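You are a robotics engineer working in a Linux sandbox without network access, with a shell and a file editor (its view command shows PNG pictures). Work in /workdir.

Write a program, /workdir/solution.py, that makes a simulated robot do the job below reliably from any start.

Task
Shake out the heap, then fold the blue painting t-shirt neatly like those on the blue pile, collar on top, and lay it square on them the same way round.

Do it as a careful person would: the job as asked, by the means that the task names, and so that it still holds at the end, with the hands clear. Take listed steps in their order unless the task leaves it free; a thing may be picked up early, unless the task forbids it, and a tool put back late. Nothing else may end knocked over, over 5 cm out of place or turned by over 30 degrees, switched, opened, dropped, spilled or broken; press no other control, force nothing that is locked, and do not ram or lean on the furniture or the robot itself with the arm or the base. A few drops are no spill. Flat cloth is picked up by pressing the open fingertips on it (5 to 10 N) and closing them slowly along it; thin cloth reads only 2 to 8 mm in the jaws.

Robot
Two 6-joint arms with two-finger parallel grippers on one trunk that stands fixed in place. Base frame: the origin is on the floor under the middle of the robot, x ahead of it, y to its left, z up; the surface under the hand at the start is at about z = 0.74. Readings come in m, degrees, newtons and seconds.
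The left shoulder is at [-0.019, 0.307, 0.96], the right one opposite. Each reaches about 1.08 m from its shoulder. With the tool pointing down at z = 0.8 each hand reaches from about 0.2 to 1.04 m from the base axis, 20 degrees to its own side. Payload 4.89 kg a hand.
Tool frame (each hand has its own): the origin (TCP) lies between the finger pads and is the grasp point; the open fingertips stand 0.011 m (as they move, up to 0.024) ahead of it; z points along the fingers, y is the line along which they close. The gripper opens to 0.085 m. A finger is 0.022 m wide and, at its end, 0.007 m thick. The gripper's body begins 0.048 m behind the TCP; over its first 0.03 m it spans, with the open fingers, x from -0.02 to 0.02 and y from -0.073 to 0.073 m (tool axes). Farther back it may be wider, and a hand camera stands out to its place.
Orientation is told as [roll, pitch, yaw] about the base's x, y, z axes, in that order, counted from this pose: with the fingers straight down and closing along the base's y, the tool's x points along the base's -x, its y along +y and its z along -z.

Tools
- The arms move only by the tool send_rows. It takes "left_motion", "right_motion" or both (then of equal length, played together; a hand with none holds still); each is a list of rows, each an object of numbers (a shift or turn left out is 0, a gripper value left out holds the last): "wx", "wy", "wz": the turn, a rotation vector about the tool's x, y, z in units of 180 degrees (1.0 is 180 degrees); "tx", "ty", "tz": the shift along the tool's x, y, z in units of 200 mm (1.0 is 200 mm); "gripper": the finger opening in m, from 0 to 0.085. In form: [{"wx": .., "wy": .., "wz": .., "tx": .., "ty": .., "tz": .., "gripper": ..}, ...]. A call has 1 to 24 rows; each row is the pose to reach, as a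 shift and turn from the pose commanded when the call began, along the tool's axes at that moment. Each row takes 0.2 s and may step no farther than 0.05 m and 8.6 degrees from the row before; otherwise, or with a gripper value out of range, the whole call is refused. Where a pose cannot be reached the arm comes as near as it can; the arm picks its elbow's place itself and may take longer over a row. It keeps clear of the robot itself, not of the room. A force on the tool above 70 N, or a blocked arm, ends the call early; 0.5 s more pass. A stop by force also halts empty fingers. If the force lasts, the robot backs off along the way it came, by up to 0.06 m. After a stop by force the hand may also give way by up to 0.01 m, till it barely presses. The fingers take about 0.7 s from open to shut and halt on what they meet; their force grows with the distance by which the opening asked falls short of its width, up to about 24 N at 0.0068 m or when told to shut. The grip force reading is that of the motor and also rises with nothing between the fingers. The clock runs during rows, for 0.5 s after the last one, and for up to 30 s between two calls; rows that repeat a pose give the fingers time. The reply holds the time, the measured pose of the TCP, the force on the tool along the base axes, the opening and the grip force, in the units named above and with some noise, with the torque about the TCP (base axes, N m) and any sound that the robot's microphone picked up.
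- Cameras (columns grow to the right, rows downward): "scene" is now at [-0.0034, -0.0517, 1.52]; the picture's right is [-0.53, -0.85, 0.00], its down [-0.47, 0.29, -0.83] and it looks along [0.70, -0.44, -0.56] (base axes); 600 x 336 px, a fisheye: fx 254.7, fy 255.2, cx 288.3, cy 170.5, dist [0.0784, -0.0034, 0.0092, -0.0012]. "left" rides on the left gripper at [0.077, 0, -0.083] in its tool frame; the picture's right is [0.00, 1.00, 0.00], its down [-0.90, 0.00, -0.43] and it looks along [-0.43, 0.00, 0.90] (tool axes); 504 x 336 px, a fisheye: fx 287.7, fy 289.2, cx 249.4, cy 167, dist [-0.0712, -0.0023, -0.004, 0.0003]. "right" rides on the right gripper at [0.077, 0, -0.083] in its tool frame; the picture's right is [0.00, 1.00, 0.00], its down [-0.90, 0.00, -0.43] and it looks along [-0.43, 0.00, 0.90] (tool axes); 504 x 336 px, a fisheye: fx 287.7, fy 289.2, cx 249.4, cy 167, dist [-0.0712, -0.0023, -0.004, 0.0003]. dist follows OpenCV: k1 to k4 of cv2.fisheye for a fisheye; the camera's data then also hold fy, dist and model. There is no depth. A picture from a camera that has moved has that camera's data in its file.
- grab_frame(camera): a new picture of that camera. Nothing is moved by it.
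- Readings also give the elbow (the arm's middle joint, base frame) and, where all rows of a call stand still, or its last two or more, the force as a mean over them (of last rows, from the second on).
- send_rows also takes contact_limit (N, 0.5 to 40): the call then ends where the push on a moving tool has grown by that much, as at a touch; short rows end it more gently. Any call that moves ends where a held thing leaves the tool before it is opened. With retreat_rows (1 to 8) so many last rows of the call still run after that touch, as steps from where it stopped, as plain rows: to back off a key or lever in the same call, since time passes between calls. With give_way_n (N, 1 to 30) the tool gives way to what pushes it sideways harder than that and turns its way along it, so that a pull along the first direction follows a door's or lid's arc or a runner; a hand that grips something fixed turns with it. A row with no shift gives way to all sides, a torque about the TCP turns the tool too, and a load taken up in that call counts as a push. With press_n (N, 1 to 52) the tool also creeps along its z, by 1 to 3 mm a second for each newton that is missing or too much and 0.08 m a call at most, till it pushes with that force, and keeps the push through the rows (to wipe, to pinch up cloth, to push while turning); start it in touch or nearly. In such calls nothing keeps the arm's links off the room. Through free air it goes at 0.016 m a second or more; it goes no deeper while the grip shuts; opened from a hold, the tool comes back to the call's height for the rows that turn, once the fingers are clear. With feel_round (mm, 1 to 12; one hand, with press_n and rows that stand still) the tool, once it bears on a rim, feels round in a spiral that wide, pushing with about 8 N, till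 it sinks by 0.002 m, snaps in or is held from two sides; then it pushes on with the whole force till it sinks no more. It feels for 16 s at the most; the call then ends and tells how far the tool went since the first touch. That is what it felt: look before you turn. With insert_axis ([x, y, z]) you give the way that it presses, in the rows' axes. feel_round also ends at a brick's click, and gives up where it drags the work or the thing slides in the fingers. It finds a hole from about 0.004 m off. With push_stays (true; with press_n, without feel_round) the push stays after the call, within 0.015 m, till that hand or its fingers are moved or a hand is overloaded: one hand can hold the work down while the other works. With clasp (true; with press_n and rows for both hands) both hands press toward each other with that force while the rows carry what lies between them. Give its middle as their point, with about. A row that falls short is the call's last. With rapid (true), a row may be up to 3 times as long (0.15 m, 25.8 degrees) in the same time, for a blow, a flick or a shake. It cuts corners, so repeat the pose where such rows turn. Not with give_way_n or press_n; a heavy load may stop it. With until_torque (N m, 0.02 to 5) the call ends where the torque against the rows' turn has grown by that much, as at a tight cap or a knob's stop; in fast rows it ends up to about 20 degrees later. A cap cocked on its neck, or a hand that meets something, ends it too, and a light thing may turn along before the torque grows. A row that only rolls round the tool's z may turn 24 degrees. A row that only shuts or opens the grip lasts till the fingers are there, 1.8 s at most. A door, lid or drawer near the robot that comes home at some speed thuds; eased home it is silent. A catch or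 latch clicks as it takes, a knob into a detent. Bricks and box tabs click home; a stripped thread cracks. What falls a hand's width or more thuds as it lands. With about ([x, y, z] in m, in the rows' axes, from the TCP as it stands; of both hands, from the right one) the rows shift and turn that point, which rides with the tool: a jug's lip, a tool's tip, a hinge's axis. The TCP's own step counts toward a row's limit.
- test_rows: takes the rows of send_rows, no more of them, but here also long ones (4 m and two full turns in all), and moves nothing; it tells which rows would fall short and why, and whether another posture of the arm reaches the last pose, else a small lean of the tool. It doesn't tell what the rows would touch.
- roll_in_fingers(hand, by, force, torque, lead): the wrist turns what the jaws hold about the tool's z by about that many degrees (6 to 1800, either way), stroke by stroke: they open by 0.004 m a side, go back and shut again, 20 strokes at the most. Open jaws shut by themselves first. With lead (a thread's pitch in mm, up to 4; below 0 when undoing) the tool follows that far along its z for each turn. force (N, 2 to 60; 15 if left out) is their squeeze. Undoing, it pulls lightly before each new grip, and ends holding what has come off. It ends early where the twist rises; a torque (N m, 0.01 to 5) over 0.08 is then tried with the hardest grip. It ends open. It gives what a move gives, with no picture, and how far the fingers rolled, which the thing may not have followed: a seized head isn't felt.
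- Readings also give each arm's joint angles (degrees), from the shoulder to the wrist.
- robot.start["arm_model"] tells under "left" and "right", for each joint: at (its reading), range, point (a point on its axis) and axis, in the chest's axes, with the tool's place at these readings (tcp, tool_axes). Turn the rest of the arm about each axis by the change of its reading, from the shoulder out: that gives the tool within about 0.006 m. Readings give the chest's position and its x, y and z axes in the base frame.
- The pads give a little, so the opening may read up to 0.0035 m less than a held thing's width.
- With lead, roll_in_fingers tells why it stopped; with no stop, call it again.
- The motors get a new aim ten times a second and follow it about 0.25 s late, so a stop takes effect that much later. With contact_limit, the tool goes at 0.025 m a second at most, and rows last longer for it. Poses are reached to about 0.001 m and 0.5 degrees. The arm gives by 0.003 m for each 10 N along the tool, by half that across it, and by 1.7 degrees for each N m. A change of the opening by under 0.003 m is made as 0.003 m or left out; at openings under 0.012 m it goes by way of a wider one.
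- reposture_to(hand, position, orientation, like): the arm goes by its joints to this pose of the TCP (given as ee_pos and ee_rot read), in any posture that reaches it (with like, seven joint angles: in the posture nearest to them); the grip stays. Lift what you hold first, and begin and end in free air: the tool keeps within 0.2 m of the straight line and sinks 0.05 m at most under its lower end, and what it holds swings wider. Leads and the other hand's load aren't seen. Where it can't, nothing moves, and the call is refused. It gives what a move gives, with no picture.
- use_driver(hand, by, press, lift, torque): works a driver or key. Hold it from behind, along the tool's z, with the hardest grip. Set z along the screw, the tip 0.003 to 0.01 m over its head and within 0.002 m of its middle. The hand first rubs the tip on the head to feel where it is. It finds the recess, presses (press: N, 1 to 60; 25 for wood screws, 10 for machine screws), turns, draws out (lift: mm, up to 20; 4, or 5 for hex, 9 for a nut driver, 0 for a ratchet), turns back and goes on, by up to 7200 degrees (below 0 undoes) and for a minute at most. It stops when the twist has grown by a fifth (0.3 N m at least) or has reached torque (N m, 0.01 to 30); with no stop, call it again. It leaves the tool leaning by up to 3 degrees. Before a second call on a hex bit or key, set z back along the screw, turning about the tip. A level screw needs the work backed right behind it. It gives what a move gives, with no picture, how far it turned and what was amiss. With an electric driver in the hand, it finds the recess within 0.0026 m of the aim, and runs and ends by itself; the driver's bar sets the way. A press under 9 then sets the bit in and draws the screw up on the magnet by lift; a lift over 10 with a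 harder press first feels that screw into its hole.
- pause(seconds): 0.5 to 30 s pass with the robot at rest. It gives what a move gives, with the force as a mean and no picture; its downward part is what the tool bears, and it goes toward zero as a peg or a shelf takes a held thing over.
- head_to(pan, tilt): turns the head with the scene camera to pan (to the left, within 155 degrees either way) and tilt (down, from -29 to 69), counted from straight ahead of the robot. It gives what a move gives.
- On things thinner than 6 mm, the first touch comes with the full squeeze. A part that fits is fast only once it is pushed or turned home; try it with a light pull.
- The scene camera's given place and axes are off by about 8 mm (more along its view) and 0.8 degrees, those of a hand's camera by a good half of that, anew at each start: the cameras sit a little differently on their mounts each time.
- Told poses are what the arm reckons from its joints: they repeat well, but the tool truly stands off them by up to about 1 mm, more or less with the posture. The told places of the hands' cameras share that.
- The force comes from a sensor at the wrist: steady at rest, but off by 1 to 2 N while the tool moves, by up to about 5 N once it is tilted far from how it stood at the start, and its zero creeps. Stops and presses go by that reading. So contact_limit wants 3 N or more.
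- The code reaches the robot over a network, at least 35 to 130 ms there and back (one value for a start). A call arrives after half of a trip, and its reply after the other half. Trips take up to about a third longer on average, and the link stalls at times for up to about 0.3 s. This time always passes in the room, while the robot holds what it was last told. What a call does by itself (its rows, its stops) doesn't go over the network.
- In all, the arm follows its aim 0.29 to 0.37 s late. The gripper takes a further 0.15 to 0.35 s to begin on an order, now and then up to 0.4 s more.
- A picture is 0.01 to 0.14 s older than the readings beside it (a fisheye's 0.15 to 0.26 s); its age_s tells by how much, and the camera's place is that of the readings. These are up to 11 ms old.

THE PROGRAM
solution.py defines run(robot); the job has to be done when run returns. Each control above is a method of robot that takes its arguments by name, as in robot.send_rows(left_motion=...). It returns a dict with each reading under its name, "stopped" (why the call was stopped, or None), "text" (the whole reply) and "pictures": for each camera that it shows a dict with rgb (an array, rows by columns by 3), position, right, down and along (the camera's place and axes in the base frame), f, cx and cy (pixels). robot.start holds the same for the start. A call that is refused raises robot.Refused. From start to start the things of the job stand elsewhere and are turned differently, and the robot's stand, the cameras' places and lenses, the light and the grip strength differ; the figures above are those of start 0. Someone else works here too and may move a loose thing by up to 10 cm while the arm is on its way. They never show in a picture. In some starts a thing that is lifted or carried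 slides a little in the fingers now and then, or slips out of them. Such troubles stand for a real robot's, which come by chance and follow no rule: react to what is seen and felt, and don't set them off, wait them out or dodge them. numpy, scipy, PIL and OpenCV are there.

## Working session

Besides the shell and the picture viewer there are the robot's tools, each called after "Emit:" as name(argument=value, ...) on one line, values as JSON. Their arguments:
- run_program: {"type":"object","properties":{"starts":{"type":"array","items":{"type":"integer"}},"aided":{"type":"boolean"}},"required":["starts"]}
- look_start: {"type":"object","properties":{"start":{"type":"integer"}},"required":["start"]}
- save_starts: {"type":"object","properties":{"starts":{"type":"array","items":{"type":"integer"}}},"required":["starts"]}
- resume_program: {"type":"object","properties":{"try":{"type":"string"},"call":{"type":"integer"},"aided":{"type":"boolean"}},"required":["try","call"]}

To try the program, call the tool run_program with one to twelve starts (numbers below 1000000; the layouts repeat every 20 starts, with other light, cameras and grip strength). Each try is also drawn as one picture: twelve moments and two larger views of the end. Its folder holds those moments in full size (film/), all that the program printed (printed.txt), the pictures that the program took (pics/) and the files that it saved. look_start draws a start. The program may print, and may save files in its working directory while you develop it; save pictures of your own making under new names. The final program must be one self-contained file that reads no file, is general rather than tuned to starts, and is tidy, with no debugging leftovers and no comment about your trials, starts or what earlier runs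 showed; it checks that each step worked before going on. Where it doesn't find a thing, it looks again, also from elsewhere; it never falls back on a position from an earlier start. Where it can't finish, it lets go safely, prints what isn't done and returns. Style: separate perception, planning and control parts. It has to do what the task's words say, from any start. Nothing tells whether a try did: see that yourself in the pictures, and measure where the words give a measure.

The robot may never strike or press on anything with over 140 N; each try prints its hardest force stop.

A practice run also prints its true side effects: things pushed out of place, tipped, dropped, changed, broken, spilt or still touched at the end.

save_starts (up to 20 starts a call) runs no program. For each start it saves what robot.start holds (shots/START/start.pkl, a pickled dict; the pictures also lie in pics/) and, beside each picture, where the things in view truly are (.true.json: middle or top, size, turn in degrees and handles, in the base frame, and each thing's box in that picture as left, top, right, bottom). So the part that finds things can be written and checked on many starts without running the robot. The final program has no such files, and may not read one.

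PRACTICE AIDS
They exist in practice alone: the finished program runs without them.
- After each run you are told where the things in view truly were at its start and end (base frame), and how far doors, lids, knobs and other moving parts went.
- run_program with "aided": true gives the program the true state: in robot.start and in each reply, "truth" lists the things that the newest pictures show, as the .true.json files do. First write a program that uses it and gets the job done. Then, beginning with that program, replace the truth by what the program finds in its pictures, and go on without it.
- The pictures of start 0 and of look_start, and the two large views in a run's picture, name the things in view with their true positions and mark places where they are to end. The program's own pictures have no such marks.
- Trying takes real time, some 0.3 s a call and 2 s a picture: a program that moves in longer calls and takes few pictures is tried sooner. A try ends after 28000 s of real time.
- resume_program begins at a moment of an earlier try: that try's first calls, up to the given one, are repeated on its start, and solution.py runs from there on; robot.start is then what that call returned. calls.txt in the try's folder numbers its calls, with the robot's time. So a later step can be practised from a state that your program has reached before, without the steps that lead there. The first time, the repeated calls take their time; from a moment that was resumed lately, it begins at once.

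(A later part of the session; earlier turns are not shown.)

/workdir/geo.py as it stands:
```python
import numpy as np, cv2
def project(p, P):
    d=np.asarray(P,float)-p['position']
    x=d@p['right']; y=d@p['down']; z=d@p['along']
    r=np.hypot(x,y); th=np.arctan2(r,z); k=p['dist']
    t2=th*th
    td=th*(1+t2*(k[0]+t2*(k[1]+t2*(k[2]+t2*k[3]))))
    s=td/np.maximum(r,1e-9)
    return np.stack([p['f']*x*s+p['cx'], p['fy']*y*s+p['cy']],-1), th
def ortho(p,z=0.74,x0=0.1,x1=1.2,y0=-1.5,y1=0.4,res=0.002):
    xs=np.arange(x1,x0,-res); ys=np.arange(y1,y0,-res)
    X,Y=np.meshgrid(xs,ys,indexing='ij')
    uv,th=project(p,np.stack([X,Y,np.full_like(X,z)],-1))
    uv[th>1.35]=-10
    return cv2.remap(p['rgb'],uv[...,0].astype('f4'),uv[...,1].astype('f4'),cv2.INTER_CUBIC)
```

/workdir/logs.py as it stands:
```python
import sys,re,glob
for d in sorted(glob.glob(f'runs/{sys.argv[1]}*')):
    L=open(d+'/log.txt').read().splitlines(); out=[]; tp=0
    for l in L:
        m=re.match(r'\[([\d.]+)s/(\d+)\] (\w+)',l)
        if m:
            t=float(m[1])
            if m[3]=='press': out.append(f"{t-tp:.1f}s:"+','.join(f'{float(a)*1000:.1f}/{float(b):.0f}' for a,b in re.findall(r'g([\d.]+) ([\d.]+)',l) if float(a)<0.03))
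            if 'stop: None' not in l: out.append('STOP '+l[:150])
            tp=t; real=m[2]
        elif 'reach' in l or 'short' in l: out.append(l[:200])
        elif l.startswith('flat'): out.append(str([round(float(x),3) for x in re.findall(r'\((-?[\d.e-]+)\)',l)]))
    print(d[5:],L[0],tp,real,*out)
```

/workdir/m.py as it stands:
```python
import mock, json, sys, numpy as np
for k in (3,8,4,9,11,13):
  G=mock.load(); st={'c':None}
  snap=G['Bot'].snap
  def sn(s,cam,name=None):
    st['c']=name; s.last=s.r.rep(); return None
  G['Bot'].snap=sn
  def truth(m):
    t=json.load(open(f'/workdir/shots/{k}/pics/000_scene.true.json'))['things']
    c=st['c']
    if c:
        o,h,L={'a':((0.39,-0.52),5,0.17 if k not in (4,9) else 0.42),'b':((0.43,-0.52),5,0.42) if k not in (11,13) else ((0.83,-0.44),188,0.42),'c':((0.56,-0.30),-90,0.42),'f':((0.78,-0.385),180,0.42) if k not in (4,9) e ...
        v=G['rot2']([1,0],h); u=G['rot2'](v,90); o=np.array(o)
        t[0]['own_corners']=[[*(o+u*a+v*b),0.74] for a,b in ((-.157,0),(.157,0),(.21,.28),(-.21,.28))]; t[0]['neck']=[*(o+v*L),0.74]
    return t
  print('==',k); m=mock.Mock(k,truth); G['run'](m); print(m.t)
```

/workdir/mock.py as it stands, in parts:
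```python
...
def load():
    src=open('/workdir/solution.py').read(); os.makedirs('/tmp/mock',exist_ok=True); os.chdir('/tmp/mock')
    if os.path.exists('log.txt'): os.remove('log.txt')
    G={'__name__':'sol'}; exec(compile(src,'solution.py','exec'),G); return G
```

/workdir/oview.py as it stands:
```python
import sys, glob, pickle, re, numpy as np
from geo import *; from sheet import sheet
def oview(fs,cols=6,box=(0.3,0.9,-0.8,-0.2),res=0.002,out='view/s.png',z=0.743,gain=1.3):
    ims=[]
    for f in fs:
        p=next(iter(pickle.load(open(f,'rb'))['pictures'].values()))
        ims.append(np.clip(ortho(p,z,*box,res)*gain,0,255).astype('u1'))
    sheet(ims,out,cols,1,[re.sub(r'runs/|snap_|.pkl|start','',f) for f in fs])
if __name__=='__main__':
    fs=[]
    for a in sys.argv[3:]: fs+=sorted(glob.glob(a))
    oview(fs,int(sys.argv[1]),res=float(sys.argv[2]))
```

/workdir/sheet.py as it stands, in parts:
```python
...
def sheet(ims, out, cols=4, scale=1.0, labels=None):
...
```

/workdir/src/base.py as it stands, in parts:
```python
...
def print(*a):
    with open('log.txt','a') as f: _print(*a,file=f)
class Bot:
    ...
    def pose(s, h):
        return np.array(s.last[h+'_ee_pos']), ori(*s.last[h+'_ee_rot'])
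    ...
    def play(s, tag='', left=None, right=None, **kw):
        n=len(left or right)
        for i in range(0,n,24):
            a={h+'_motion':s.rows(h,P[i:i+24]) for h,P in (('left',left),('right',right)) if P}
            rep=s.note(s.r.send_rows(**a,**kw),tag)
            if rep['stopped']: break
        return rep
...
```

```bash
cd /workdir && python - <<'E'
s=open('src/base.py').read()
s=s.replace("""        n=len(left or right)
        for i in range(0,n,24):""","""        f=2.9 if kw.get('rapid') else 0.97; H={h:P for h,P in (('left',left),('right',right)) if P}; cur={h:s.pose(h) for h in H}; O={h:[] for h in H}
        for k in range(len(left or right)):
            w={h:Rot.from_matrix(cur[h][1].T@H[h][k][1]).as_rotvec() for h in H}
            m=int(max(max(np.linalg.norm(H[h][k][0]-cur[h][0])/0.05,np.degrees(np.linalg.norm(w[h]))/8.6) for h in H)/f)+1
            for h in H:
                p,R,g=H[h][k]; O[h]+=[(cur[h][0]+(p-cur[h][0])*i/m,cur[h][1]@Rot.from_rotvec(w[h]*i/m).as_matrix(),g) for i in range(1,m+1)]; cur[h]=(np.array(p),R)
        left,right=O.get('left'),O.get('right')
        n=len(left or right)
        for i in range(0,n,24):""")
open('src/base.py','w').write(s)
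E
cat src/base.py e.py > solution.py; python m.py 2>&1 | cut -c1-260
```

```text
== 3
83.6
== 8
86.19999999999999
== 4
67.0
== 9
67.8
== 11
89.79999999999998
== 13
90.59999999999998
```

Emit:
run_program(starts=[0,1,3,6,8,10,14,15,4,9,11,13], aided=true)

```text
start 0: the program ran to its end; ended at 47 s after 21 calls; force stops 0; side effects: none; picture: runs/012_start0/film.png
truly, at the start (base frame, m): blue painting t-shirt middle [0.592, -0.39, 0.772], its own corners (two of the hem, then the upper outer ends) [[0.671, -0.384, 0.741], [0.599, -0.393, 0.741], [0.543, -0.291, 0.741], [0.647, -0.466, 0.741]], the middle of its top edge [0.508, -0.366, 0.745], 20% lying open; folded blue t-shirt middle [0.705, -0.018, 0.771], turned -97.0 degrees; folded blue t-shirt middle [0.715, -0.022, 0.75], turned -99.0 degrees
truly, at the end (base frame, m): blue painting t-shirt middle [0.568, -0.53, 0.75], its own corners (two of the hem, then the upper outer ends) [[0.407, -0.595, 0.742], [0.506, -0.302, 0.743], [0.66, -0.467, 0.747], [0.478, -0.694, 0.749]], the middle of its top edge [0.687, -0.621, 0.75], 59% lying open; folded blue t-shirt middle [0.705, -0.018, 0.771], turned -97.0 degrees; folded blue t-shirt middle [0.715, -0.022, 0.75], turned -99.0 degrees

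start 1: the program ran to its end; ended at 33 s after 15 calls; force stops 0; side effects: none; picture: runs/012_start1/film.png
truly, at the start (base frame, m): blue painting t-shirt middle [0.592, -0.39, 0.772], its own corners (two of the hem, then the upper outer ends) [[0.671, -0.384, 0.741], [0.599, -0.393, 0.741], [0.543, -0.291, 0.741], [0.647, -0.466, 0.741]], the middle of its top edge [0.508, -0.366, 0.745], 20% lying open; folded blue t-shirt middle [0.811, -0.124, 0.771], turned -88.0 degrees; folded blue t-shirt middle [0.821, -0.119, 0.75], turned -90.0 degrees
truly, at the end (base frame, m): blue painting t-shirt middle [0.763, -0.523, 0.754], its own corners (two of the hem, then the upper outer ends) [[0.642, -0.641, 0.742], [0.621, -0.43, 0.743], [0.729, -0.332, 0.758], [0.746, -0.711, 0.743]], the middle of its top edge [0.843, -0.534, 0.766], 42% lying open

start 3: the program ran to its end; ended at 41 s after 21 calls; force stops 0; side effects: none; picture: runs/012_start3/film.png
truly, at the start (base frame, m): blue painting t-shirt middle [0.592, -0.39, 0.772], its own corners (two of the hem, then the upper outer ends) [[0.671, -0.384, 0.741], [0.599, -0.393, 0.741], [0.543, -0.291, 0.741], [0.647, -0.466, 0.741]], the middle of its top edge [0.508, -0.366, 0.745], 20% lying open; folded blue t-shirt middle [0.727, -0.118, 0.771], turned -80.0 degrees; folded blue t-shirt middle [0.739, -0.106, 0.75], turned -83.0 degrees
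truly, at the end (base frame, m): blue painting t-shirt middle [0.557, -0.526, 0.749], its own corners (two of the hem, then the upper outer ends) [[0.371, -0.555, 0.742], [0.511, -0.307, 0.742], [0.752, -0.461, 0.754], [0.45, -0.586, 0.759]], the middle of its top edge [0.658, -0.674, 0.742], 61% lying open; folded blue t-shirt middle [0.727, -0.118, 0.771], turned -80.0 degrees; folded blue t-shirt middle [0.739, -0.106, 0.75], turned -83.0 degrees

start 6: the program ran to its end; ended at 44 s after 21 calls; force stops 0; side effects: none; picture: runs/012_start6/film.png
truly, at the start (base frame, m): blue painting t-shirt middle [0.592, -0.39, 0.772], its own corners (two of the hem, then the upper outer ends) [[0.671, -0.384, 0.741], [0.599, -0.393, 0.741], [0.543, -0.291, 0.741], [0.647, -0.466, 0.741]], the middle of its top edge [0.508, -0.366, 0.745], 20% lying open; folded blue t-shirt middle [0.794, -0.119, 0.771], turned -87.0 degrees; folded blue t-shirt middle [0.806, -0.114, 0.75], turned -89.0 degrees
truly, at the end (base frame, m): blue painting t-shirt middle [0.552, -0.519, 0.749], its own corners (two of the hem, then the upper outer ends) [[0.36, -0.499, 0.742], [0.544, -0.288, 0.742], [0.671, -0.464, 0.759], [0.428, -0.599, 0.768]], the middle of its top edge [0.649, -0.635, 0.746], 62% lying open; folded blue t-shirt middle [0.794, -0.119, 0.771], turned -87.0 degrees

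start 8: the program crashed; ended at 103 s after 56 calls; force stops 0; side effects: smock is still touched; picture: runs/012_start8/film.png
truly, at the start (base frame, m): blue painting t-shirt middle [0.592, -0.39, 0.772], its own corners (two of the hem, then the upper outer ends) [[0.671, -0.384, 0.741], [0.599, -0.393, 0.741], [0.543, -0.291, 0.741], [0.647, -0.466, 0.741]], the middle of its top edge [0.508, -0.366, 0.745], 20% lying open; folded blue t-shirt middle [0.773, -0.039, 0.771], turned -70.0 degrees; folded blue t-shirt middle [0.782, -0.03, 0.75], turned -72.0 degrees
truly, at the end (base frame, m): blue painting t-shirt middle [0.533, -0.374, 0.757], its own corners (two of the hem, then the upper outer ends) [[0.596, -0.216, 0.775], [0.693, -0.306, 0.818], [0.521, -0.384, 0.753], [0.49, -0.427, 0.766]], the middle of its top edge [0.423, -0.53, 0.742], 45% lying open; folded blue t-shirt middle [0.773, -0.039, 0.771], turned -70.0 degrees; folded blue t-shirt middle [0.782, -0.03, 0.75], turned -72.0 degrees
Traceback (most recent call last):
  File "solution.py", line 272, in run
    b.go('carry',step=0.04,**{h:[tcp(h,c+rot2([0,s*0.07],a),a-90*s,0.003,z)+(None,) for c,a,z in W] for h,s in (('left',1),('right',-1))})
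    ~~~~^^^^^^^^^^^^^^^^^^^^^^^^^^^^^^^^^^^^^^^^^^^^^^^^^^^^^^^^^^^^^^^^^^^^^^^^^^^^^^^^^^^^^^^^^^^^^^^^^^^^^^^^^^^^^^^^^^^^^^^^^^^^^^^^^^
  File "solution.py", line 65, in go
    return s.play(tag,**P,**kw)
           ~~~~~~^^^^^^^^^^^^^^
  File "solution.py", line 49, in play
    rep=s.note(s.r.send_rows(**a,**kw),tag)
               ~~~~~~~~~~~~~^^^^^^^^^^
Refused: row 1 steps farther than a row can; nothing moved

start 10: the program ran to its end; ended at 35 s after 15 calls; force stops 0; side effects: none; picture: runs/012_start10/film.png
truly, at the start (base frame, m): blue painting t-shirt middle [0.592, -0.39, 0.772], its own corners (two of the hem, then the upper outer ends) [[0.671, -0.384, 0.741], [0.599, -0.393, 0.741], [0.543, -0.291, 0.741], [0.647, -0.466, 0.741]], the middle of its top edge [0.508, -0.366, 0.745], 20% lying open; folded blue t-shirt middle [0.681, -0.061, 0.771], turned -109.0 degrees; folded blue t-shirt middle [0.691, -0.059, 0.75], turned -111.0 degrees
truly, at the end (base frame, m): blue painting t-shirt middle [0.75, -0.514, 0.753], its own corners (two of the hem, then the upper outer ends) [[0.654, -0.548, 0.749], [0.671, -0.459, 0.744], [0.725, -0.33, 0.754], [0.729, -0.678, 0.761]], the middle of its top edge [0.845, -0.504, 0.755], 44% lying open; folded blue t-shirt middle [0.681, -0.061, 0.771], turned -109.0 degrees; folded blue t-shirt middle [0.691, -0.059, 0.75], turned -111.0 degrees

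start 14: the program ran to its end; ended at 143 s after 60 calls; force stops 0; side effects: none; picture: runs/012_start14/film.png
truly, at the start (base frame, m): blue painting t-shirt middle [0.592, -0.39, 0.772], its own corners (two of the hem, then the upper outer ends) [[0.671, -0.384, 0.741], [0.599, -0.393, 0.741], [0.543, -0.291, 0.741], [0.647, -0.466, 0.741]], the middle of its top edge [0.508, -0.366, 0.745], 20% lying open; folded blue t-shirt middle [0.673, -0.077, 0.771], turned -88.0 degrees; folded blue t-shirt middle [0.683, -0.073, 0.75], turned -91.0 degrees
truly, at the end (base frame, m): blue painting t-shirt middle [0.657, -0.086, 0.796], its own corners (two of the hem, then the upper outer ends) [[0.767, -0.053, 0.802], [0.773, -0.109, 0.792], [0.599, -0.115, 0.791], [0.642, -0.101, 0.788]], the middle of its top edge [0.759, -0.067, 0.805], 25% lying open; folded blue t-shirt middle [0.673, -0.077, 0.771], turned -88.0 degrees; folded blue t-shirt middle [0.683, -0.073, 0.75], turned -91.0 degrees

start 15: the program ran to its end; ended at 39 s after 15 calls; force stops 0; side effects: none; picture: runs/012_start15/film.png
truly, at the start (base frame, m): blue painting t-shirt middle [0.592, -0.39, 0.772], its own corners (two of the hem, then the upper outer ends) [[0.671, -0.384, 0.741], [0.599, -0.393, 0.741], [0.543, -0.291, 0.741], [0.647, -0.466, 0.741]], the middle of its top edge [0.508, -0.366, 0.745], 20% lying open; folded blue t-shirt middle [0.656, -0.06, 0.771], turned -74.0 degrees; folded blue t-shirt middle [0.665, -0.048, 0.75], turned -76.0 degrees
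truly, at the end (base frame, m): blue painting t-shirt middle [0.764, -0.519, 0.753], its own corners (two of the hem, then the upper outer ends) [[0.635, -0.621, 0.743], [0.62, -0.431, 0.742], [0.775, -0.31, 0.758], [0.724, -0.712, 0.745]], the middle of its top edge [0.865, -0.528, 0.748], 45% lying open; folded blue t-shirt middle [0.656, -0.06, 0.771], turned -74.0 degrees; folded blue t-shirt middle [0.665, -0.048, 0.75], turned -76.0 degrees

start 4: the program ran to its end; ended at 23 s after 8 calls; force stops 0; side effects: none; picture: runs/012_start4/film.png
truly, at the start (base frame, m): blue painting t-shirt middle [0.598, -0.369, 0.772], its own corners (two of the hem, then the upper outer ends) [[0.519, -0.376, 0.741], [0.591, -0.367, 0.741], [0.647, -0.468, 0.741], [0.543, -0.294, 0.741]], the middle of its top edge [0.682, -0.394, 0.745], 20% lying open; folded blue t-shirt middle [0.663, -0.058, 0.771], turned -105.0 degrees; folded blue t-shirt middle [0.672, -0.058, 0.75], turned -108.0 degrees
truly, at the end (base frame, m): blue painting t-shirt middle [0.592, -0.515, 0.749], its own corners (two of the hem, then the upper outer ends) [[0.374, -0.39, 0.742], [0.425, -0.683, 0.742], [0.696, -0.72, 0.741], [0.652, -0.289, 0.754]], the middle of its top edge [0.716, -0.505, 0.742], 72% lying open; folded blue t-shirt middle [0.663, -0.058, 0.771], turned -105.0 degrees; folded blue t-shirt middle [0.672, -0.058, 0.75], turned -108.0 degrees

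start 9: the program ran to its end; ended at 24 s after 8 calls; force stops 0; side effects: none; picture: runs/012_start9/film.png
truly, at the start (base frame, m): blue painting t-shirt middle [0.598, -0.369, 0.772], its own corners (two of the hem, then the upper outer ends) [[0.519, -0.376, 0.741], [0.591, -0.367, 0.741], [0.647, -0.468, 0.741], [0.543, -0.294, 0.741]], the middle of its top edge [0.682, -0.394, 0.745], 20% lying open; folded blue t-shirt middle [0.659, -0.066, 0.771], turned -79.0 degrees
truly, at the end (base frame, m): blue painting t-shirt middle [0.587, -0.514, 0.749], its own corners (two of the hem, then the upper outer ends) [[0.372, -0.389, 0.742], [0.418, -0.697, 0.744], [0.696, -0.722, 0.741], [0.657, -0.288, 0.758]], the middle of its top edge [0.625, -0.522, 0.742], 71% lying open; folded blue t-shirt middle [0.659, -0.066, 0.771], turned -79.0 degrees; folded blue t-shirt middle [0.669, -0.054, 0.75], turned -82.0 degrees

start 11: the program ran to its end; ended at 56 s after 22 calls; force stops 0; side effects: none; picture: runs/012_start11/film.png
truly, at the start (base frame, m): blue painting t-shirt middle [0.598, -0.369, 0.772], its own corners (two of the hem, then the upper outer ends) [[0.519, -0.376, 0.741], [0.591, -0.367, 0.741], [0.647, -0.468, 0.741], [0.543, -0.294, 0.741]], the middle of its top edge [0.682, -0.394, 0.745], 20% lying open; folded blue t-shirt middle [0.662, -0.036, 0.771], turned -95.0 degrees; folded blue t-shirt middle [0.672, -0.038, 0.75], turned -98.0 degrees
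truly, at the end (base frame, m): blue painting t-shirt middle [0.586, -0.49, 0.748], its own corners (two of the hem, then the upper outer ends) [[0.592, -0.263, 0.756], [0.762, -0.509, 0.762], [0.684, -0.695, 0.742], [0.457, -0.396, 0.743]], the middle of its top edge [0.48, -0.621, 0.749], 68% lying open; folded blue t-shirt middle [0.662, -0.036, 0.771], turned -95.0 degrees; folded blue t-shirt middle [0.672, -0.038, 0.75], turned -98.0 degrees

start 13: the program ran to its end; ended at 126 s after 61 calls; force stops 0; side effects: none; picture: runs/012_start13/film.png
truly, at the start (base frame, m): blue painting t-shirt middle [0.598, -0.369, 0.772], its own corners (two of the hem, then the upper outer ends) [[0.519, -0.376, 0.741], [0.591, -0.367, 0.741], [0.647, -0.468, 0.741], [0.543, -0.294, 0.741]], the middle of its top edge [0.682, -0.394, 0.745], 20% lying open; folded blue t-shirt middle [0.655, -0.052, 0.771], turned -97.0 degrees; folded blue t-shirt middle [0.664, -0.056, 0.75], turned -100.0 degrees
truly, at the end (base frame, m): blue painting t-shirt middle [0.618, -0.106, 0.782], its own corners (two of the hem, then the upper outer ends) [[0.689, -0.222, 0.743], [0.507, -0.285, 0.756], [0.576, -0.168, 0.768], [0.63, 0.071, 0.741]], the middle of its top edge [0.725, -0.062, 0.804], 44% lying open; folded blue t-shirt middle [0.66, -0.066, 0.771], turned -99.0 degrees; folded blue t-shirt middle [0.669, -0.069, 0.75], turned -101.0 degrees
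```

```bash
cd /workdir && python logs.py 012 | cut -c1-330; python oview.py 10 0.0033 'runs/012_start[0136]/snap_*.pkl' 'runs/012_start1[05]/snap_*.pkl' 'runs/012_start[49]/snap_*.pkl' 'runs/012_start11/snap_*.pkl' 'runs/012_start8/snap_*.pkl' 'runs/012_start1[34]/snap_[a-g]*.pkl'
```

```text
012_start0 start 0 0 46.9 309 6.0s:3.2/24,6.5/2 6.0s:2.5/5 []
012_start1 start 1 1 32.9 284 5.9s:2.9/28,4.4/6 1.6s:4.4/28 []
012_start10 start 10 5 34.4 283 3.9s:2.8/29,3.5/29 4.2s:3.5/29 []
012_start11 start 11 10 56.3 420 5.9s:3.2/42,3.6/15 5.8s:3.2/41,4.0/14 []
012_start13 start 13 11 125.3 754 6.0s:3.9/17,3.1/45 6.1s:3.1/45,5.7/6 [] STOP [49.0s/328] down stop: stopped in row 3 (left hand): the arm was blocked (forearm on something outside); the commanded pose is now the measured one l: STOP [50.4s/336] pmove stop: stopped in row 4 (left hand): the arm was blocked (forearm on something
012_start14 start 14 6 142.8 982 5.9s:2.7/34,4.4/4 17.4s:2.0/35 [] 1.7s:3.1/35,4.4/35 2.5s:1.7/35,4.4/35 6.0s:2.7/35,3.1/8 5.9s:6.5/11,3.7/35
012_start15 start 15 7 38.5 291 6.0s:2.8/35,4.4/6 8.1s:6.0/4 []
012_start3 start 3 2 40.7 286 1.8s:2.9/35,3.6/35 6.0s:2.5/9 []
012_start4 start 4 8 23.2 232 6.0s:4.8/6,3.2/26 []
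012_start6 start 6 3 44.3 310 6.0s:4.4/8,3.1/41 2.0s:2.0/41 []
012_start8 start 8 4 103.3 684 6.0s:3.3/23,7.7/2 3.0s:2.0/24 [] 2.4s:3.3/24,4.8/14 5.9s:0.0/17,6.4/12      EXTRA {'left hand out of reach, approached as far as the arm can': 'row 7 (row 7: the arm would meet the other arm; short by 0.038 m and 3.0 degrees)', 'right hand out of reach, approached as far      EXTRA {'left hand out 
012_start9 start 9 9 23.4 213 5.9s:4.3/10,2.7/43 []
```

View /workdir/view/s.png

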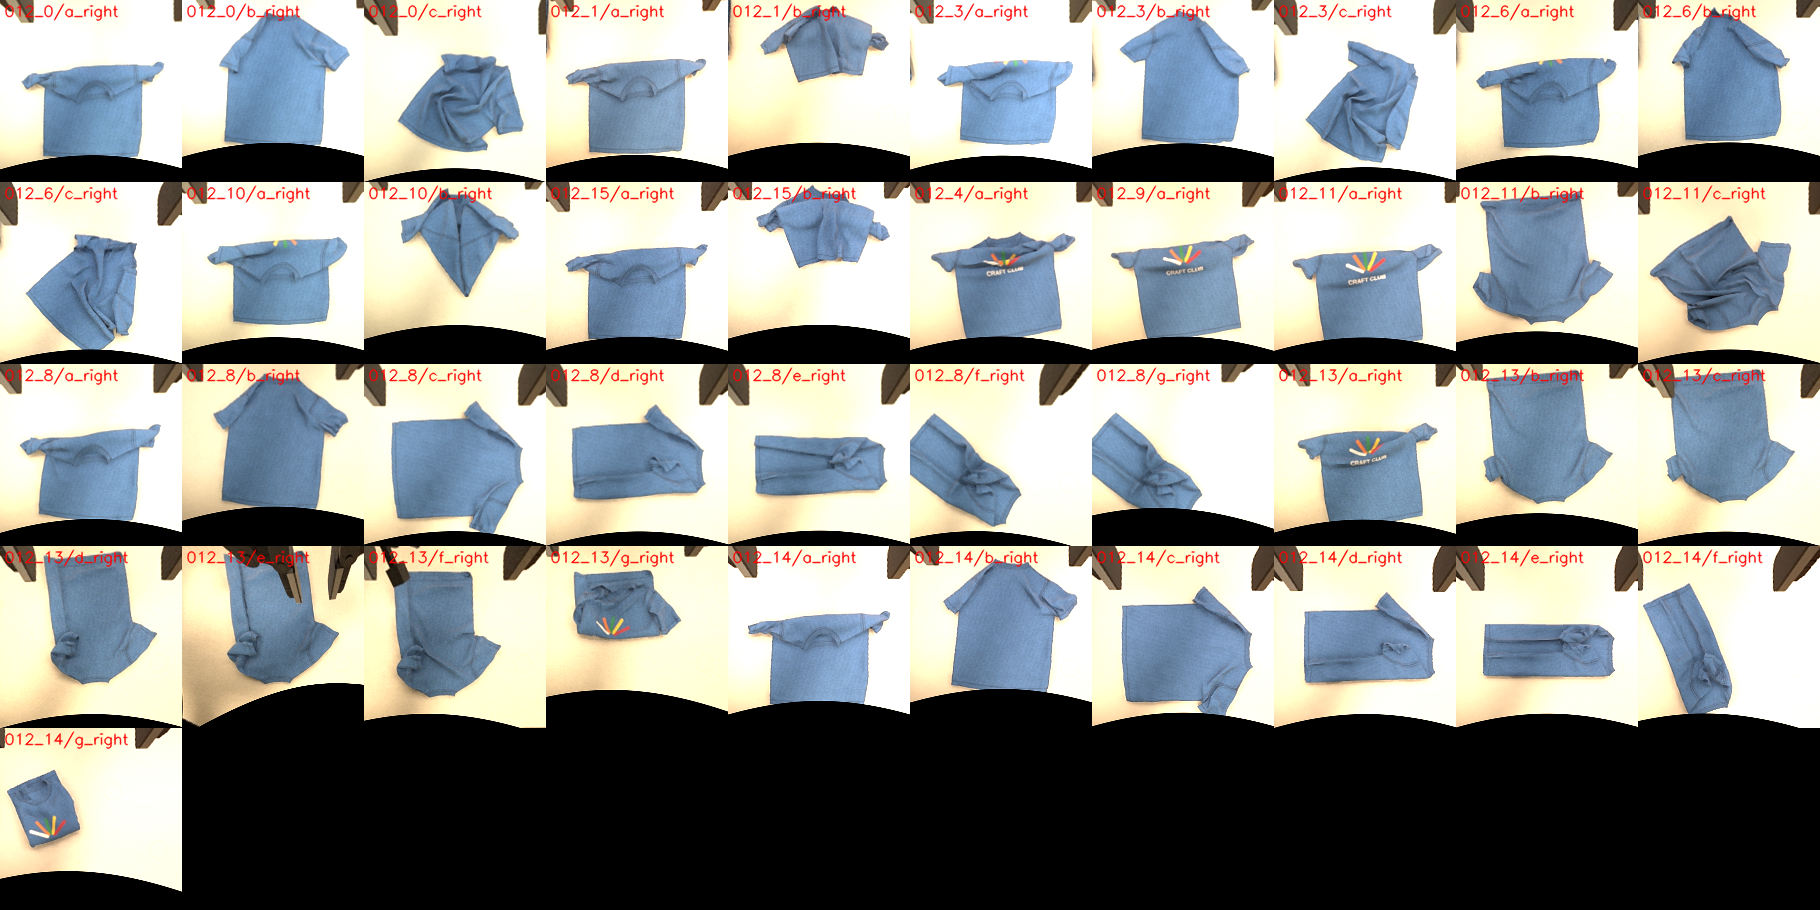

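```bash
cd /workdir && python - <<'E'
import pickle, numpy as np
from geo import *; from sheet import sheet
ims=[]
def o(f,box,z=0.75,res=0.001):
    p=next(iter(pickle.load(open(f,'rb'))['pictures'].values())); return np.clip(ortho(p,z,*box,res)*1.3,0,255).astype('u1')
ims=[o('runs/012_start14/snap_e_right.pkl',(0.35,0.8,-0.8,-0.25)),o('runs/012_start8/snap_e_right.pkl',(0.35,0.8,-0.8,-0.25)),o('runs/012_start14/snap_f_right.pkl',(0.33,0.78,-0.65,-0.1)),o('runs/012_start14/snap_g_right.pkl',(0.43,0.88,-0.6,-0.05)),o('runs/012_start14/snap_h_left.pkl',(0.45,0.9,-0.35,0.2),0.79)]
ims.append(np.array(__import__('PIL.Image').Image.open(sorted(__import__('glob').glob('runs/012_start14/film/*'))[-1]).convert('RGB').resize((550,400))))
sheet(ims,'view/s.png',3)
E
ls runs/012_start14/film; grep -A1 -E "pmove|fold|carry" runs/012_start14/log.txt | cut -c1-250 | head -40
```

```text
00_0s.png
01_16s.png
02_22s.png
03_50s.png
04_65s.png
05_76s.png
06_81s.png
07_95s.png
08_107s.png
09_119s.png
10_126s.png
11_143s.png
[46.9s/374] unfold stop: None l: [0.5019, -0.0488, 1.1011] [0.0, 0.1, -0.2] F[0.4, 0.5, 0.3] g0.0853 0.1 r: [0.8517, -0.5266, 0.7745] [0.0, -0.4, -94.9] F[-0.5, 0.3, 0.6] g0.002 34.8 []
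     own [[0.429, -0.644, 0.742], [0.453, -0.332, 0.747], [0.7, -0.347, 0.754], [0.72, -0.734, 0.749]] neck [0.852, -0.527, 0.753] open 0.9 top 0.772 {}
--
[58.1s/421] pmove stop: None l: [0.6737, -0.3293, 0.7722] [12.3, -13.3, -86.1] F[-0.6, 0.6, 0.3] g0.0099 0.1 r: [0.4499, -0.6383, 0.7665] [0.3, 0.0, -39.9] F[1.1, -0.8, 4.9] g0.0092 0.0 []
     own [[0.396, -0.309, 0.742], [0.713, -0.293, 0.746], [0.728, -0.54, 0.753], [0.342, -0.607, 0.75]] neck [0.563, -0.715, 0.747] open 0.91 top 0.77 {}
--
[70.2s/491] fold stop: None l: [0.5123, -0.3163, 0.7703] [0.1, -0.1, 91.5] F[-0.6, 0.4, 2.2] g0.0031 34.5 r: [0.576, -0.5947, 0.7709] [0.3, -0.2, 91.6] F[0.0, 0.2, 2.9] g0.0041 34.6 []
     own [[0.511, -0.307, 0.745], [0.701, -0.292, 0.747], [0.718, -0.539, 0.753], [0.575, -0.6, 0.75]] neck [0.561, -0.719, 0.745] open 0.66 top 0.769 {}
--
[85.8s/592] fold stop: None l: [0.5966, -0.3152, 0.7712] [-0.6, 0.9, 91.6] F[0.8, 0.1, 1.9] g0.0017 34.7 r: [0.601, -0.6005, 0.7722] [-0.2, 0.4, 91.5] F[1.0, 0.4, 3.6] g0.0044 34.7 []
     own [[0.539, -0.299, 0.765], [0.597, -0.301, 0.754], [0.595, -0.551, 0.774], [0.578, -0.597, 0.76]] neck [0.56, -0.718, 0.743] open 0.49 top 0.774 {}
--
[99.2s/713] pmove stop: None l: [0.501, -0.0491, 1.1002] [0.0, 0.1, -0.1] F[0.0, 0.3, 0.3] g0.0853 0.0 r: [0.5689, -0.3848, 0.7548] [0.0, 0.1, -89.9] F[0.5, -1.1, 3.6] g0.0853 0.2 []
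     own [[0.736, -0.274, 0.764], [0.757, -0.322, 0.759], [0.541, -0.42, 0.772], [0.488, -0.404, 0.766]] neck [0.367, -0.438, 0.742] open 0.49 top 0.778 {}
--
[117.2s/819] fold stop: None l: [0.6768, -0.2498, 0.7789] [0.7, -0.4, -70.1] F[0.0, 0.6, 3.7] g0.0024 34.7 r: [0.7245, -0.3813, 0.7787] [0.2, 0.0, 110.0] F[-0.2, 0.6, 1.7] g0.0031 7.4 []
     own [[0.739, -0.281, 0.763], [0.756, -0.33, 0.759], [0.589, -0.394, 0.752], [0.633, -0.365, 0.747]] neck [0.688, -0.307, 0.763] open 0.26 top 0.782 {}
--
[137.2s/938] carry stop: None l: [0.7162, -0.0064, 0.8512] [-0.2, 0.4, -88.1] F[-0.3, 0.1, 0.7] g0.0048 6.0 r: [0.7207, -0.1452, 0.8498] [0.0, -0.2, 91.8] F[-0.6, 0.0, 0.3] g0.0031 34.6 []
     own [[0.751, -0.05, 0.818], [0.751, -0.121, 0.81], [0.587, -0.116, 0.791], [0.631, -0.102, 0.787]] neck [0.729, -0.069, 0.845] open 0.24 top 0.859 {}
[138.3s/949] carry stop: None l: [0.7356, -0.004, 0.8196] [-0.1, -0.2, -88.0] F[-0.3, -0.6, 1.7] g0.0051 7.1 r: [0.7408, -0.1454, 0.8189] [0.4, 0.3, 91.9] F[0.1, 0.0, 0.5] g0.0031 34.5 []
     own [[0.767, -0.053, 0.801], [0.77, -0.114, 0.798], [0.6, -0.113, 0.792], [0.643, -0.102, 0.787]] neck [0.753, -0.067, 0.815] open 0.24 top 0.828 {}
```

View /workdir/view/s.png

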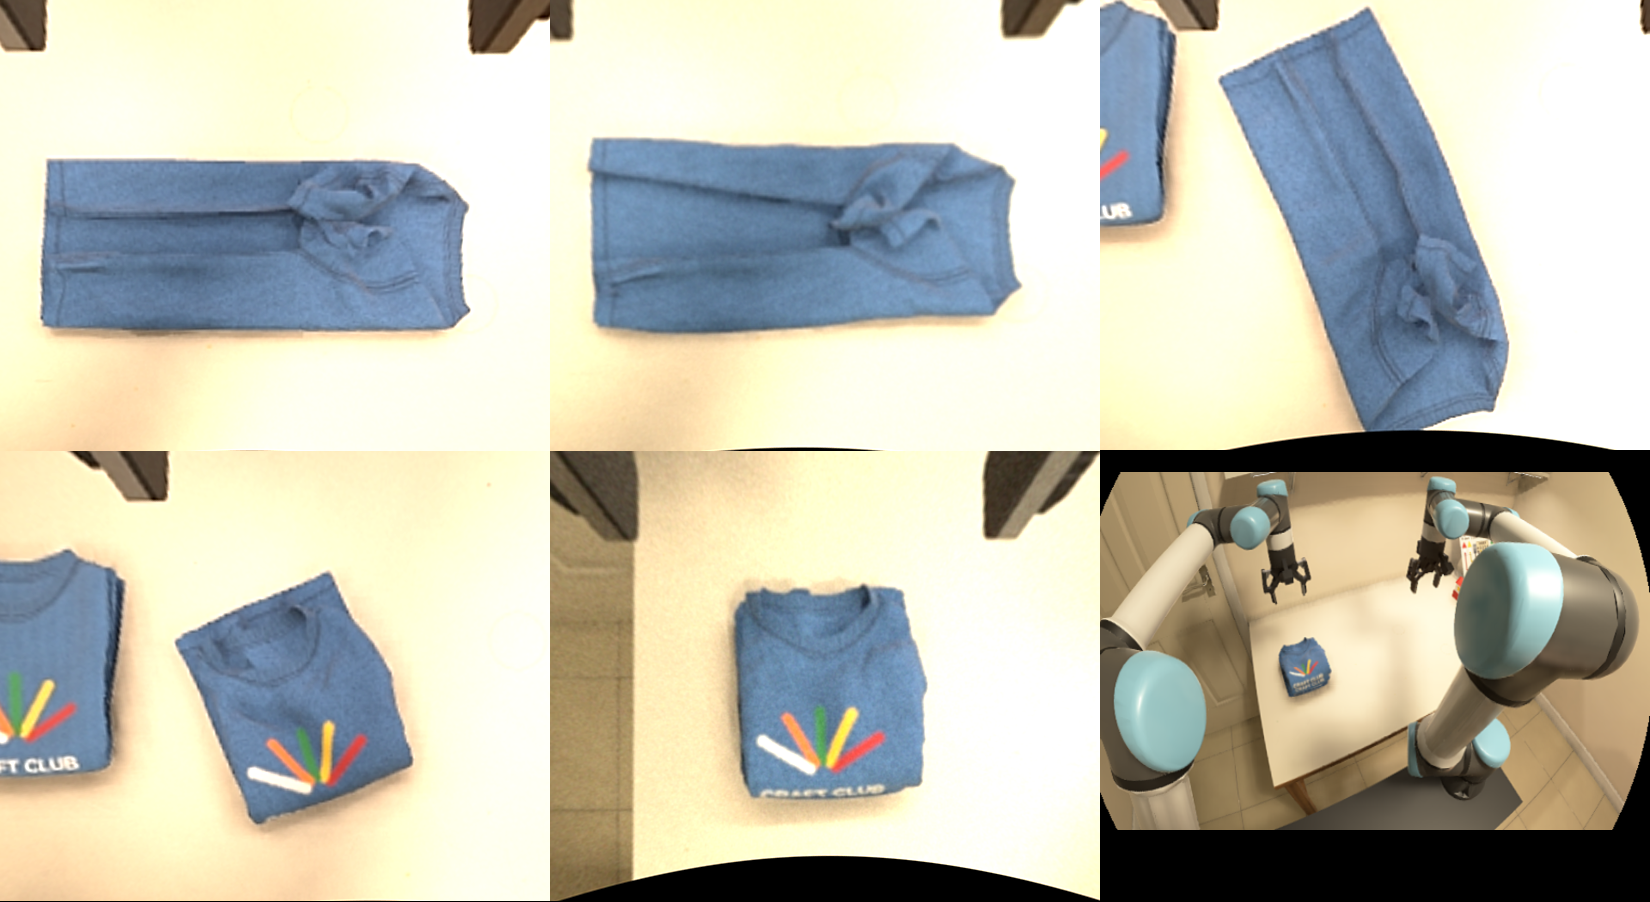

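View /workdir/runs/012_start14/film.png

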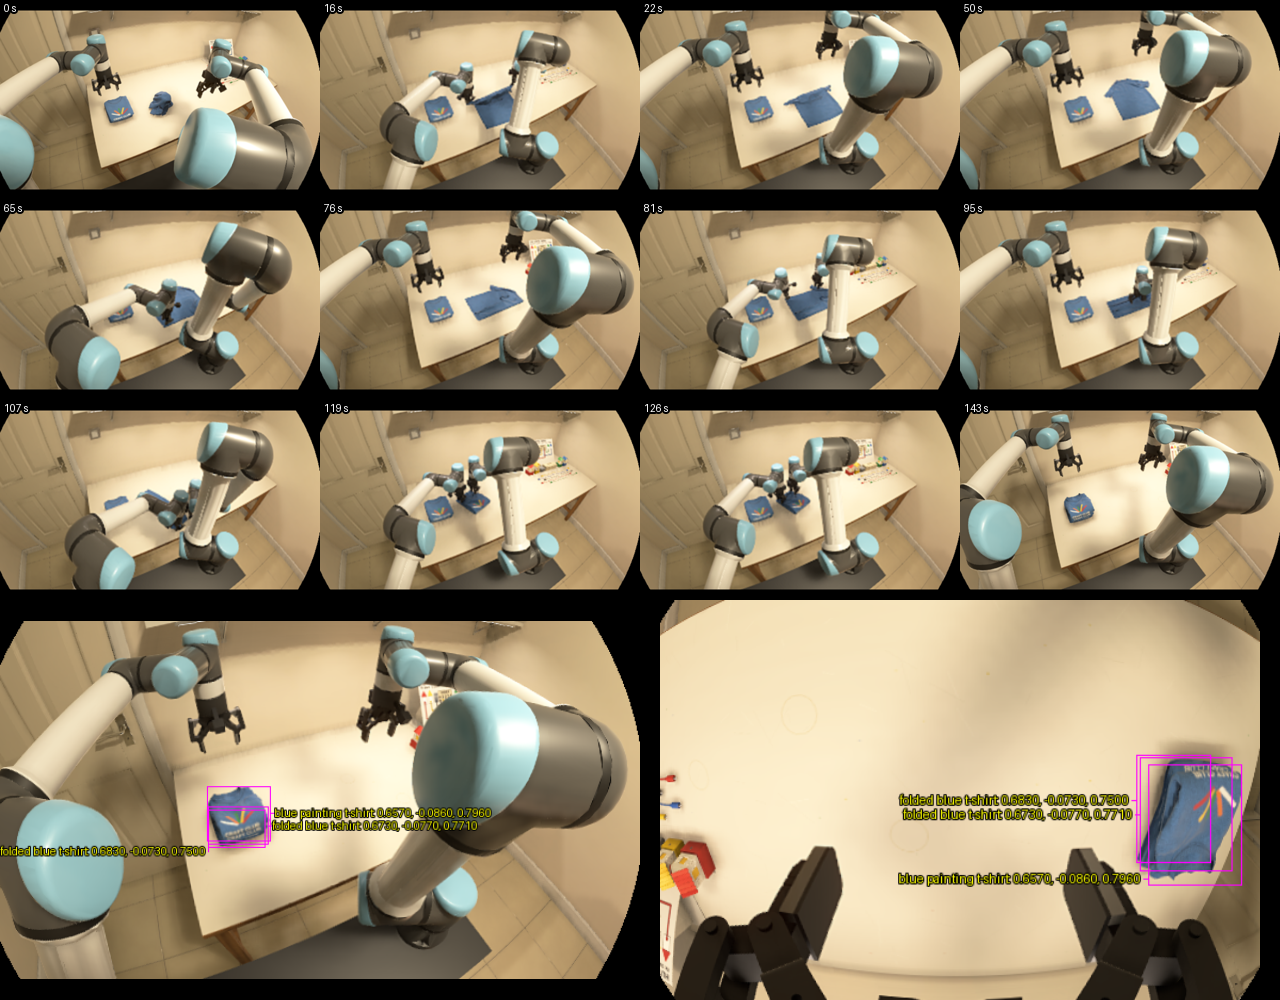

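```bash
cd /workdir && grep -B1 -A1 "blocked" runs/012_start13/log.txt | cut -c1-420 | head -8; tail -2 runs/012_start14/log.txt | cut -c1-300; grep -E "\] lay" runs/012_start[0168]/log.txt | cut -c1-230
python - <<'E'
import pickle, numpy as np, cv2
from geo import *; from sheet import sheet
ims=[]
for k in range(20):
    p=pickle.load(open(f'shots/{k}/start.pkl','rb'))['pictures']['right']
    o=ortho(p,0.743,0.25,0.95,-0.9,0.15,0.002).astype(float); seen=o.sum(2)>0
    s=cv2.GaussianBlur(o,(0,0),1); bl=(s[...,2]-s[...,0])/(s[...,2]+s[...,0]+20); bg=(s[...,2]-s[...,1])/(s[...,2]+s[...,1]+20)
    m=cv2.erode((bl>0.08).astype('u1'),np.ones((5,5)))>0; t=seen&(s.sum(2)>350)&(bl<0.03)
    print(k,'cloth',np.median(o[m],0),np.percentile(bl[m],[2,50]).round(2),np.percentile(bg[m],[2,50]).round(2),'table',np.median(o[t],0),np.percentile(bl[t],[5,50,99]).round(2))
    if k<10: ims+=[o.astype('u1'),np.clip(128+bl*400,0,255).astype('u1')]
sheet(ims,'view/s.png',4,0.6)
print({k:v for k,v in p.items() if k!='rgb'})
E
```

```text
     own [[0.846, -0.3, 0.763], [0.87, -0.594, 0.756], [0.603, -0.689, 0.747], [0.527, -0.305, 0.753]] neck [0.447, -0.5, 0.744] open 0.9 top 0.775 {}
[49.0s/328] down stop: stopped in row 3 (left hand): the arm was blocked (forearm on something outside); the commanded pose is now the measured one l: [0.7942, -0.3313, 0.7928] [51.1, -31.4, -105.2] F[-1.8, 0.4, 2.2] g0.0099 0.0 r: [0.5343, -0.5996, 0.7812] [0.2, 0.3, -45.1] F[-0.4, -0.6, 0.0] g0.0099 0.0 []
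     EXTRA {'the left forearm leant on something, up to 46 N': '', 'stops so far': 1, 'stopped in row 3 (left hand)': 'the arm was blocked (forearm on something outside); the commanded pose is now the measured one'} [38.4, 85.7, 0.0, 27.4, 170.7, 90.4, -51.7] [-36.2, 23.8, 0.0, 122.3, 145.8, 89.8, 9.0]
     own [[0.846, -0.3, 0.763], [0.87, -0.594, 0.756], [0.603, -0.689, 0.747], [0.527, -0.305, 0.753]] neck [0.447, -0.5, 0.744] open 0.9 top 0.775 {}
[50.4s/336] pmove stop: stopped in row 4 (left hand): the arm was blocked (forearm on something outside); the commanded pose is now the measured one l: [0.7935, -0.3305, 0.795] [51.8, -31.9, -105.6] F[-1.6, 0.5, 2.0] g0.0099 0.0 r: [0.5358, -0.5999, 0.7678] [0.1, 0.2, -44.7] F[-0.3, -0.7, 0.7] g0.0099 0.0 []
     EXTRA {'the left forearm leant on something, up to 65 N': '', 'hardest press of base, trunk or arm so far': '60 N', 'stops so far': 2, 'stopped in row 4 (left hand)': 'the arm was blocked (forearm on something outside); the commanded pose is now the measured one'} [38.4, 85.4, 0.0, 28.3, 171.9, 90.2, -51.5] [-36.0, 25.7, 0.0, 122.4, 147.9, 89.9, 8.7]
     own [[0.846, -0.3, 0.763], [0.87, -0.594, 0.756], [0.605, -0.69, 0.747], [0.527, -0.305, 0.753]] neck [0.448, -0.5, 0.744] open 0.9 top 0.775 {}
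--
[142.8s/982] look stop: None l: [0.6321, -0.0778, 1.1001] [0.0, -0.1, 0.0] F[0.4, 0.0, 0.1] g0.0853 0.1 r: [0.4993, -0.5012, 1.0985] [0.3, -0.3, -0.1] F[-0.3, 0.5, 0.4] g0.0853 0.1 []
     own [[0.767, -0.053, 0.802], [0.773, -0.109, 0.792], [0.599, -0.115, 0.791], [0.642, -0.101, 0.788]] neck [0.759, -0.067, 0.805] open 0.25 top 0.828 {}
runs/012_start0/log.txt:[15.1s/157] lay stop: None l: [0.6093, -0.2818, 0.8111] [0.6, -0.2, -60.0] F[-0.4, -0.1, -0.7] g0.0032 24.4 r: [0.6528, -0.7152, 0.8119] [0.3, 0.3, 55.2] F[0.3, 0.8, 0.6] g0.0032 23.6 []
runs/012_start0/log.txt:[16.0s/167] lay stop: None l: [0.6377, -0.2826, 0.7851] [0.3, -1.2, -59.8] F[0.5, -0.1, -0.1] g0.0032 24.0 r: [0.6821, -0.7171, 0.7849] [-0.2, -0.2, 54.7] F[-0.6, 1.0, 1.0] g0.0032 23.9 []
runs/012_start1/log.txt:[15.7s/173] lay stop: None l: [0.6092, -0.2817, 0.8111] [0.4, -0.5, -59.7] F[0.2, -0.3, 0.1] g0.0029 27.8 r: [0.6518, -0.7154, 0.8105] [0.1, -0.1, 54.9] F[-0.2, 0.9, -0.4] g0.0044 4.7 []
runs/012_start1/log.txt:[17.5s/191] lay stop: None l: [0.638, -0.2827, 0.7845] [0.0, -0.8, -60.2] F[-0.1, -0.1, 0.2] g0.0029 28.0 r: [0.6808, -0.7176, 0.784] [0.1, -0.1, 54.9] F[-0.2, -0.1, 0.2] g0.0044 4.9 []
runs/012_start6/log.txt:[16.1s/171] lay stop: None l: [0.6092, -0.2817, 0.8113] [0.3, -0.3, -59.9] F[-0.3, -0.9, -0.9] g0.0041 6.7 r: [0.6507, -0.716, 0.8129] [0.0, 0.2, 55.0] F[0.1, 1.7, -0.3] g0.0031 41.0 []
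runs/012_start6/log.txt:[17.0s/181] lay stop: None l: [0.6384, -0.2828, 0.7846] [0.2, -1.0, -59.8] F[-0.3, -1.0, -0.5] g0.0041 6.4 r: [0.6817, -0.7164, 0.785] [-0.1, 0.2, 55.0] F[0.7, 1.3, -0.5] g0.0031 40.8 []
runs/012_start8/log.txt:[14.9s/179] lay stop: None l: [0.6098, -0.2818, 0.8108] [0.2, 0.0, -59.5] F[0.3, -0.7, -0.1] g0.0029 23.9 r: [0.6519, -0.7149, 0.8115] [-0.1, 0.1, 54.9] F[-0.5, -0.1, -0.5] g0.0035 21.3 []
runs/012_start8/log.txt:[15.9s/191] lay stop: None l: [0.6382, -0.2825, 0.7848] [0.3, -1.2, -60.1] F[-0.1, 0.3, 0.1] g0.0029 23.6 r: [0.6822, -0.7172, 0.7848] [0.0, 0.1, 54.8] F[0.0, 0.4, -0.3] g0.0035 21.1 []
0 cloth [102. 126. 148.] [0.11 0.17] [0.04 0.07] table [254. 250. 209.] [-0.17 -0.09 -0.02]
1 cloth [ 86. 103. 120.] [0.09 0.12] [0.04 0.06] table [233. 202. 160.] [-0.23 -0.18 -0.07]
2 cloth [ 96. 117. 143.] [0.1  0.15] [0.05 0.08] table [255. 254. 234.] [-0.19 -0.04  0.  ]
3 cloth [ 98. 121. 145.] [0.12 0.17] [0.06 0.09] table [227. 213. 184.] [-0.16 -0.1  -0.02]
4 cloth [102. 123. 145.] [0.11 0.16] [0.06 0.08] table [252. 221. 180.] [-0.2  -0.15 -0.05]
5 cloth [ 92. 114. 132.] [0.11 0.16] [0.05 0.07] table [230. 213. 174.] [-0.18 -0.13 -0.05]
6 cloth [ 93. 116. 138.] [0.12 0.18] [0.05 0.08] table [222. 203. 167.] [-0.17 -0.13 -0.03]
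7 cloth [ 99. 121. 140.] [0.11 0.16] [0.05 0.07] table [233. 215. 180.] [-0.18 -0.12 -0.04]
8 cloth [ 85. 104. 120.] [0.09 0.16] [0.04 0.07] table [218. 196. 159.] [-0.18 -0.15 -0.06]
9 cloth [ 94. 114. 131.] [0.09 0.14] [0.04 0.06] table [249. 218. 173.] [-0.22 -0.17 -0.05]
10 cloth [ 95. 117. 133.] [0.11 0.16] [0.04 0.06] table [224. 216. 178.] [-0.18 -0.11 -0.03]
11 cloth [ 79.  93. 110.] [0.09 0.14] [0.05 0.07] table [232. 208. 170.] [-0.21 -0.15 -0.05]
12 cloth [ 74.  88. 103.] [0.09 0.14] [0.04 0.07] table [250. 219. 171.] [-0.23 -0.17 -0.09]
13 cloth [ 85. 106. 122.] [0.09 0.15] [0.04 0.07] table [230. 202. 157.] [-0.21 -0.18 -0.07]
14 cloth [ 92. 112. 136.] [0.1  0.14] [0.05 0.08] table [254. 234. 196.] [-0.19 -0.11 -0.03]
15 cloth [ 90. 106. 124.] [0.1  0.15] [0.05 0.07] table [231. 208. 172.] [-0.19 -0.14 -0.06]
16 cloth [ 72.  86. 100.] [0.09 0.16] [0.04 0.07] table [215. 191. 151.] [-0.19 -0.16 -0.09]
17 cloth [103. 125. 145.] [0.11 0.15] [0.05 0.07] table [255. 253. 216.] [-0.19 -0.08 -0.01]
18 cloth [113. 135. 157.] [0.1  0.15] [0.05 0.07] table [254. 241. 203.] [-0.19 -0.1  -0.02]
19 cloth [67. 83. 99.] [0.11 0.16] [0.05 0.08] table [231. 212. 173.] [-0.2  -0.14 -0.06]
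{'position': array([ 0.3367, -0.4812,  1.1179]), 'right': array([-0.0011,  1.    , -0.001 ]), 'down': array([0.9025, 0.0014, 0.4306]), 'along': array([ 4.306e-01, -4.000e-04, -9.025e-01]), 'f': 287.7, 'cx': 249.4, 'cy': 167.0, 'fy': 289.2, 'dist': array([-0.0712, -0.0023, -0.004 ,  0.0003]), 'model': 'fisheye', 'age_s': 0.216}
```

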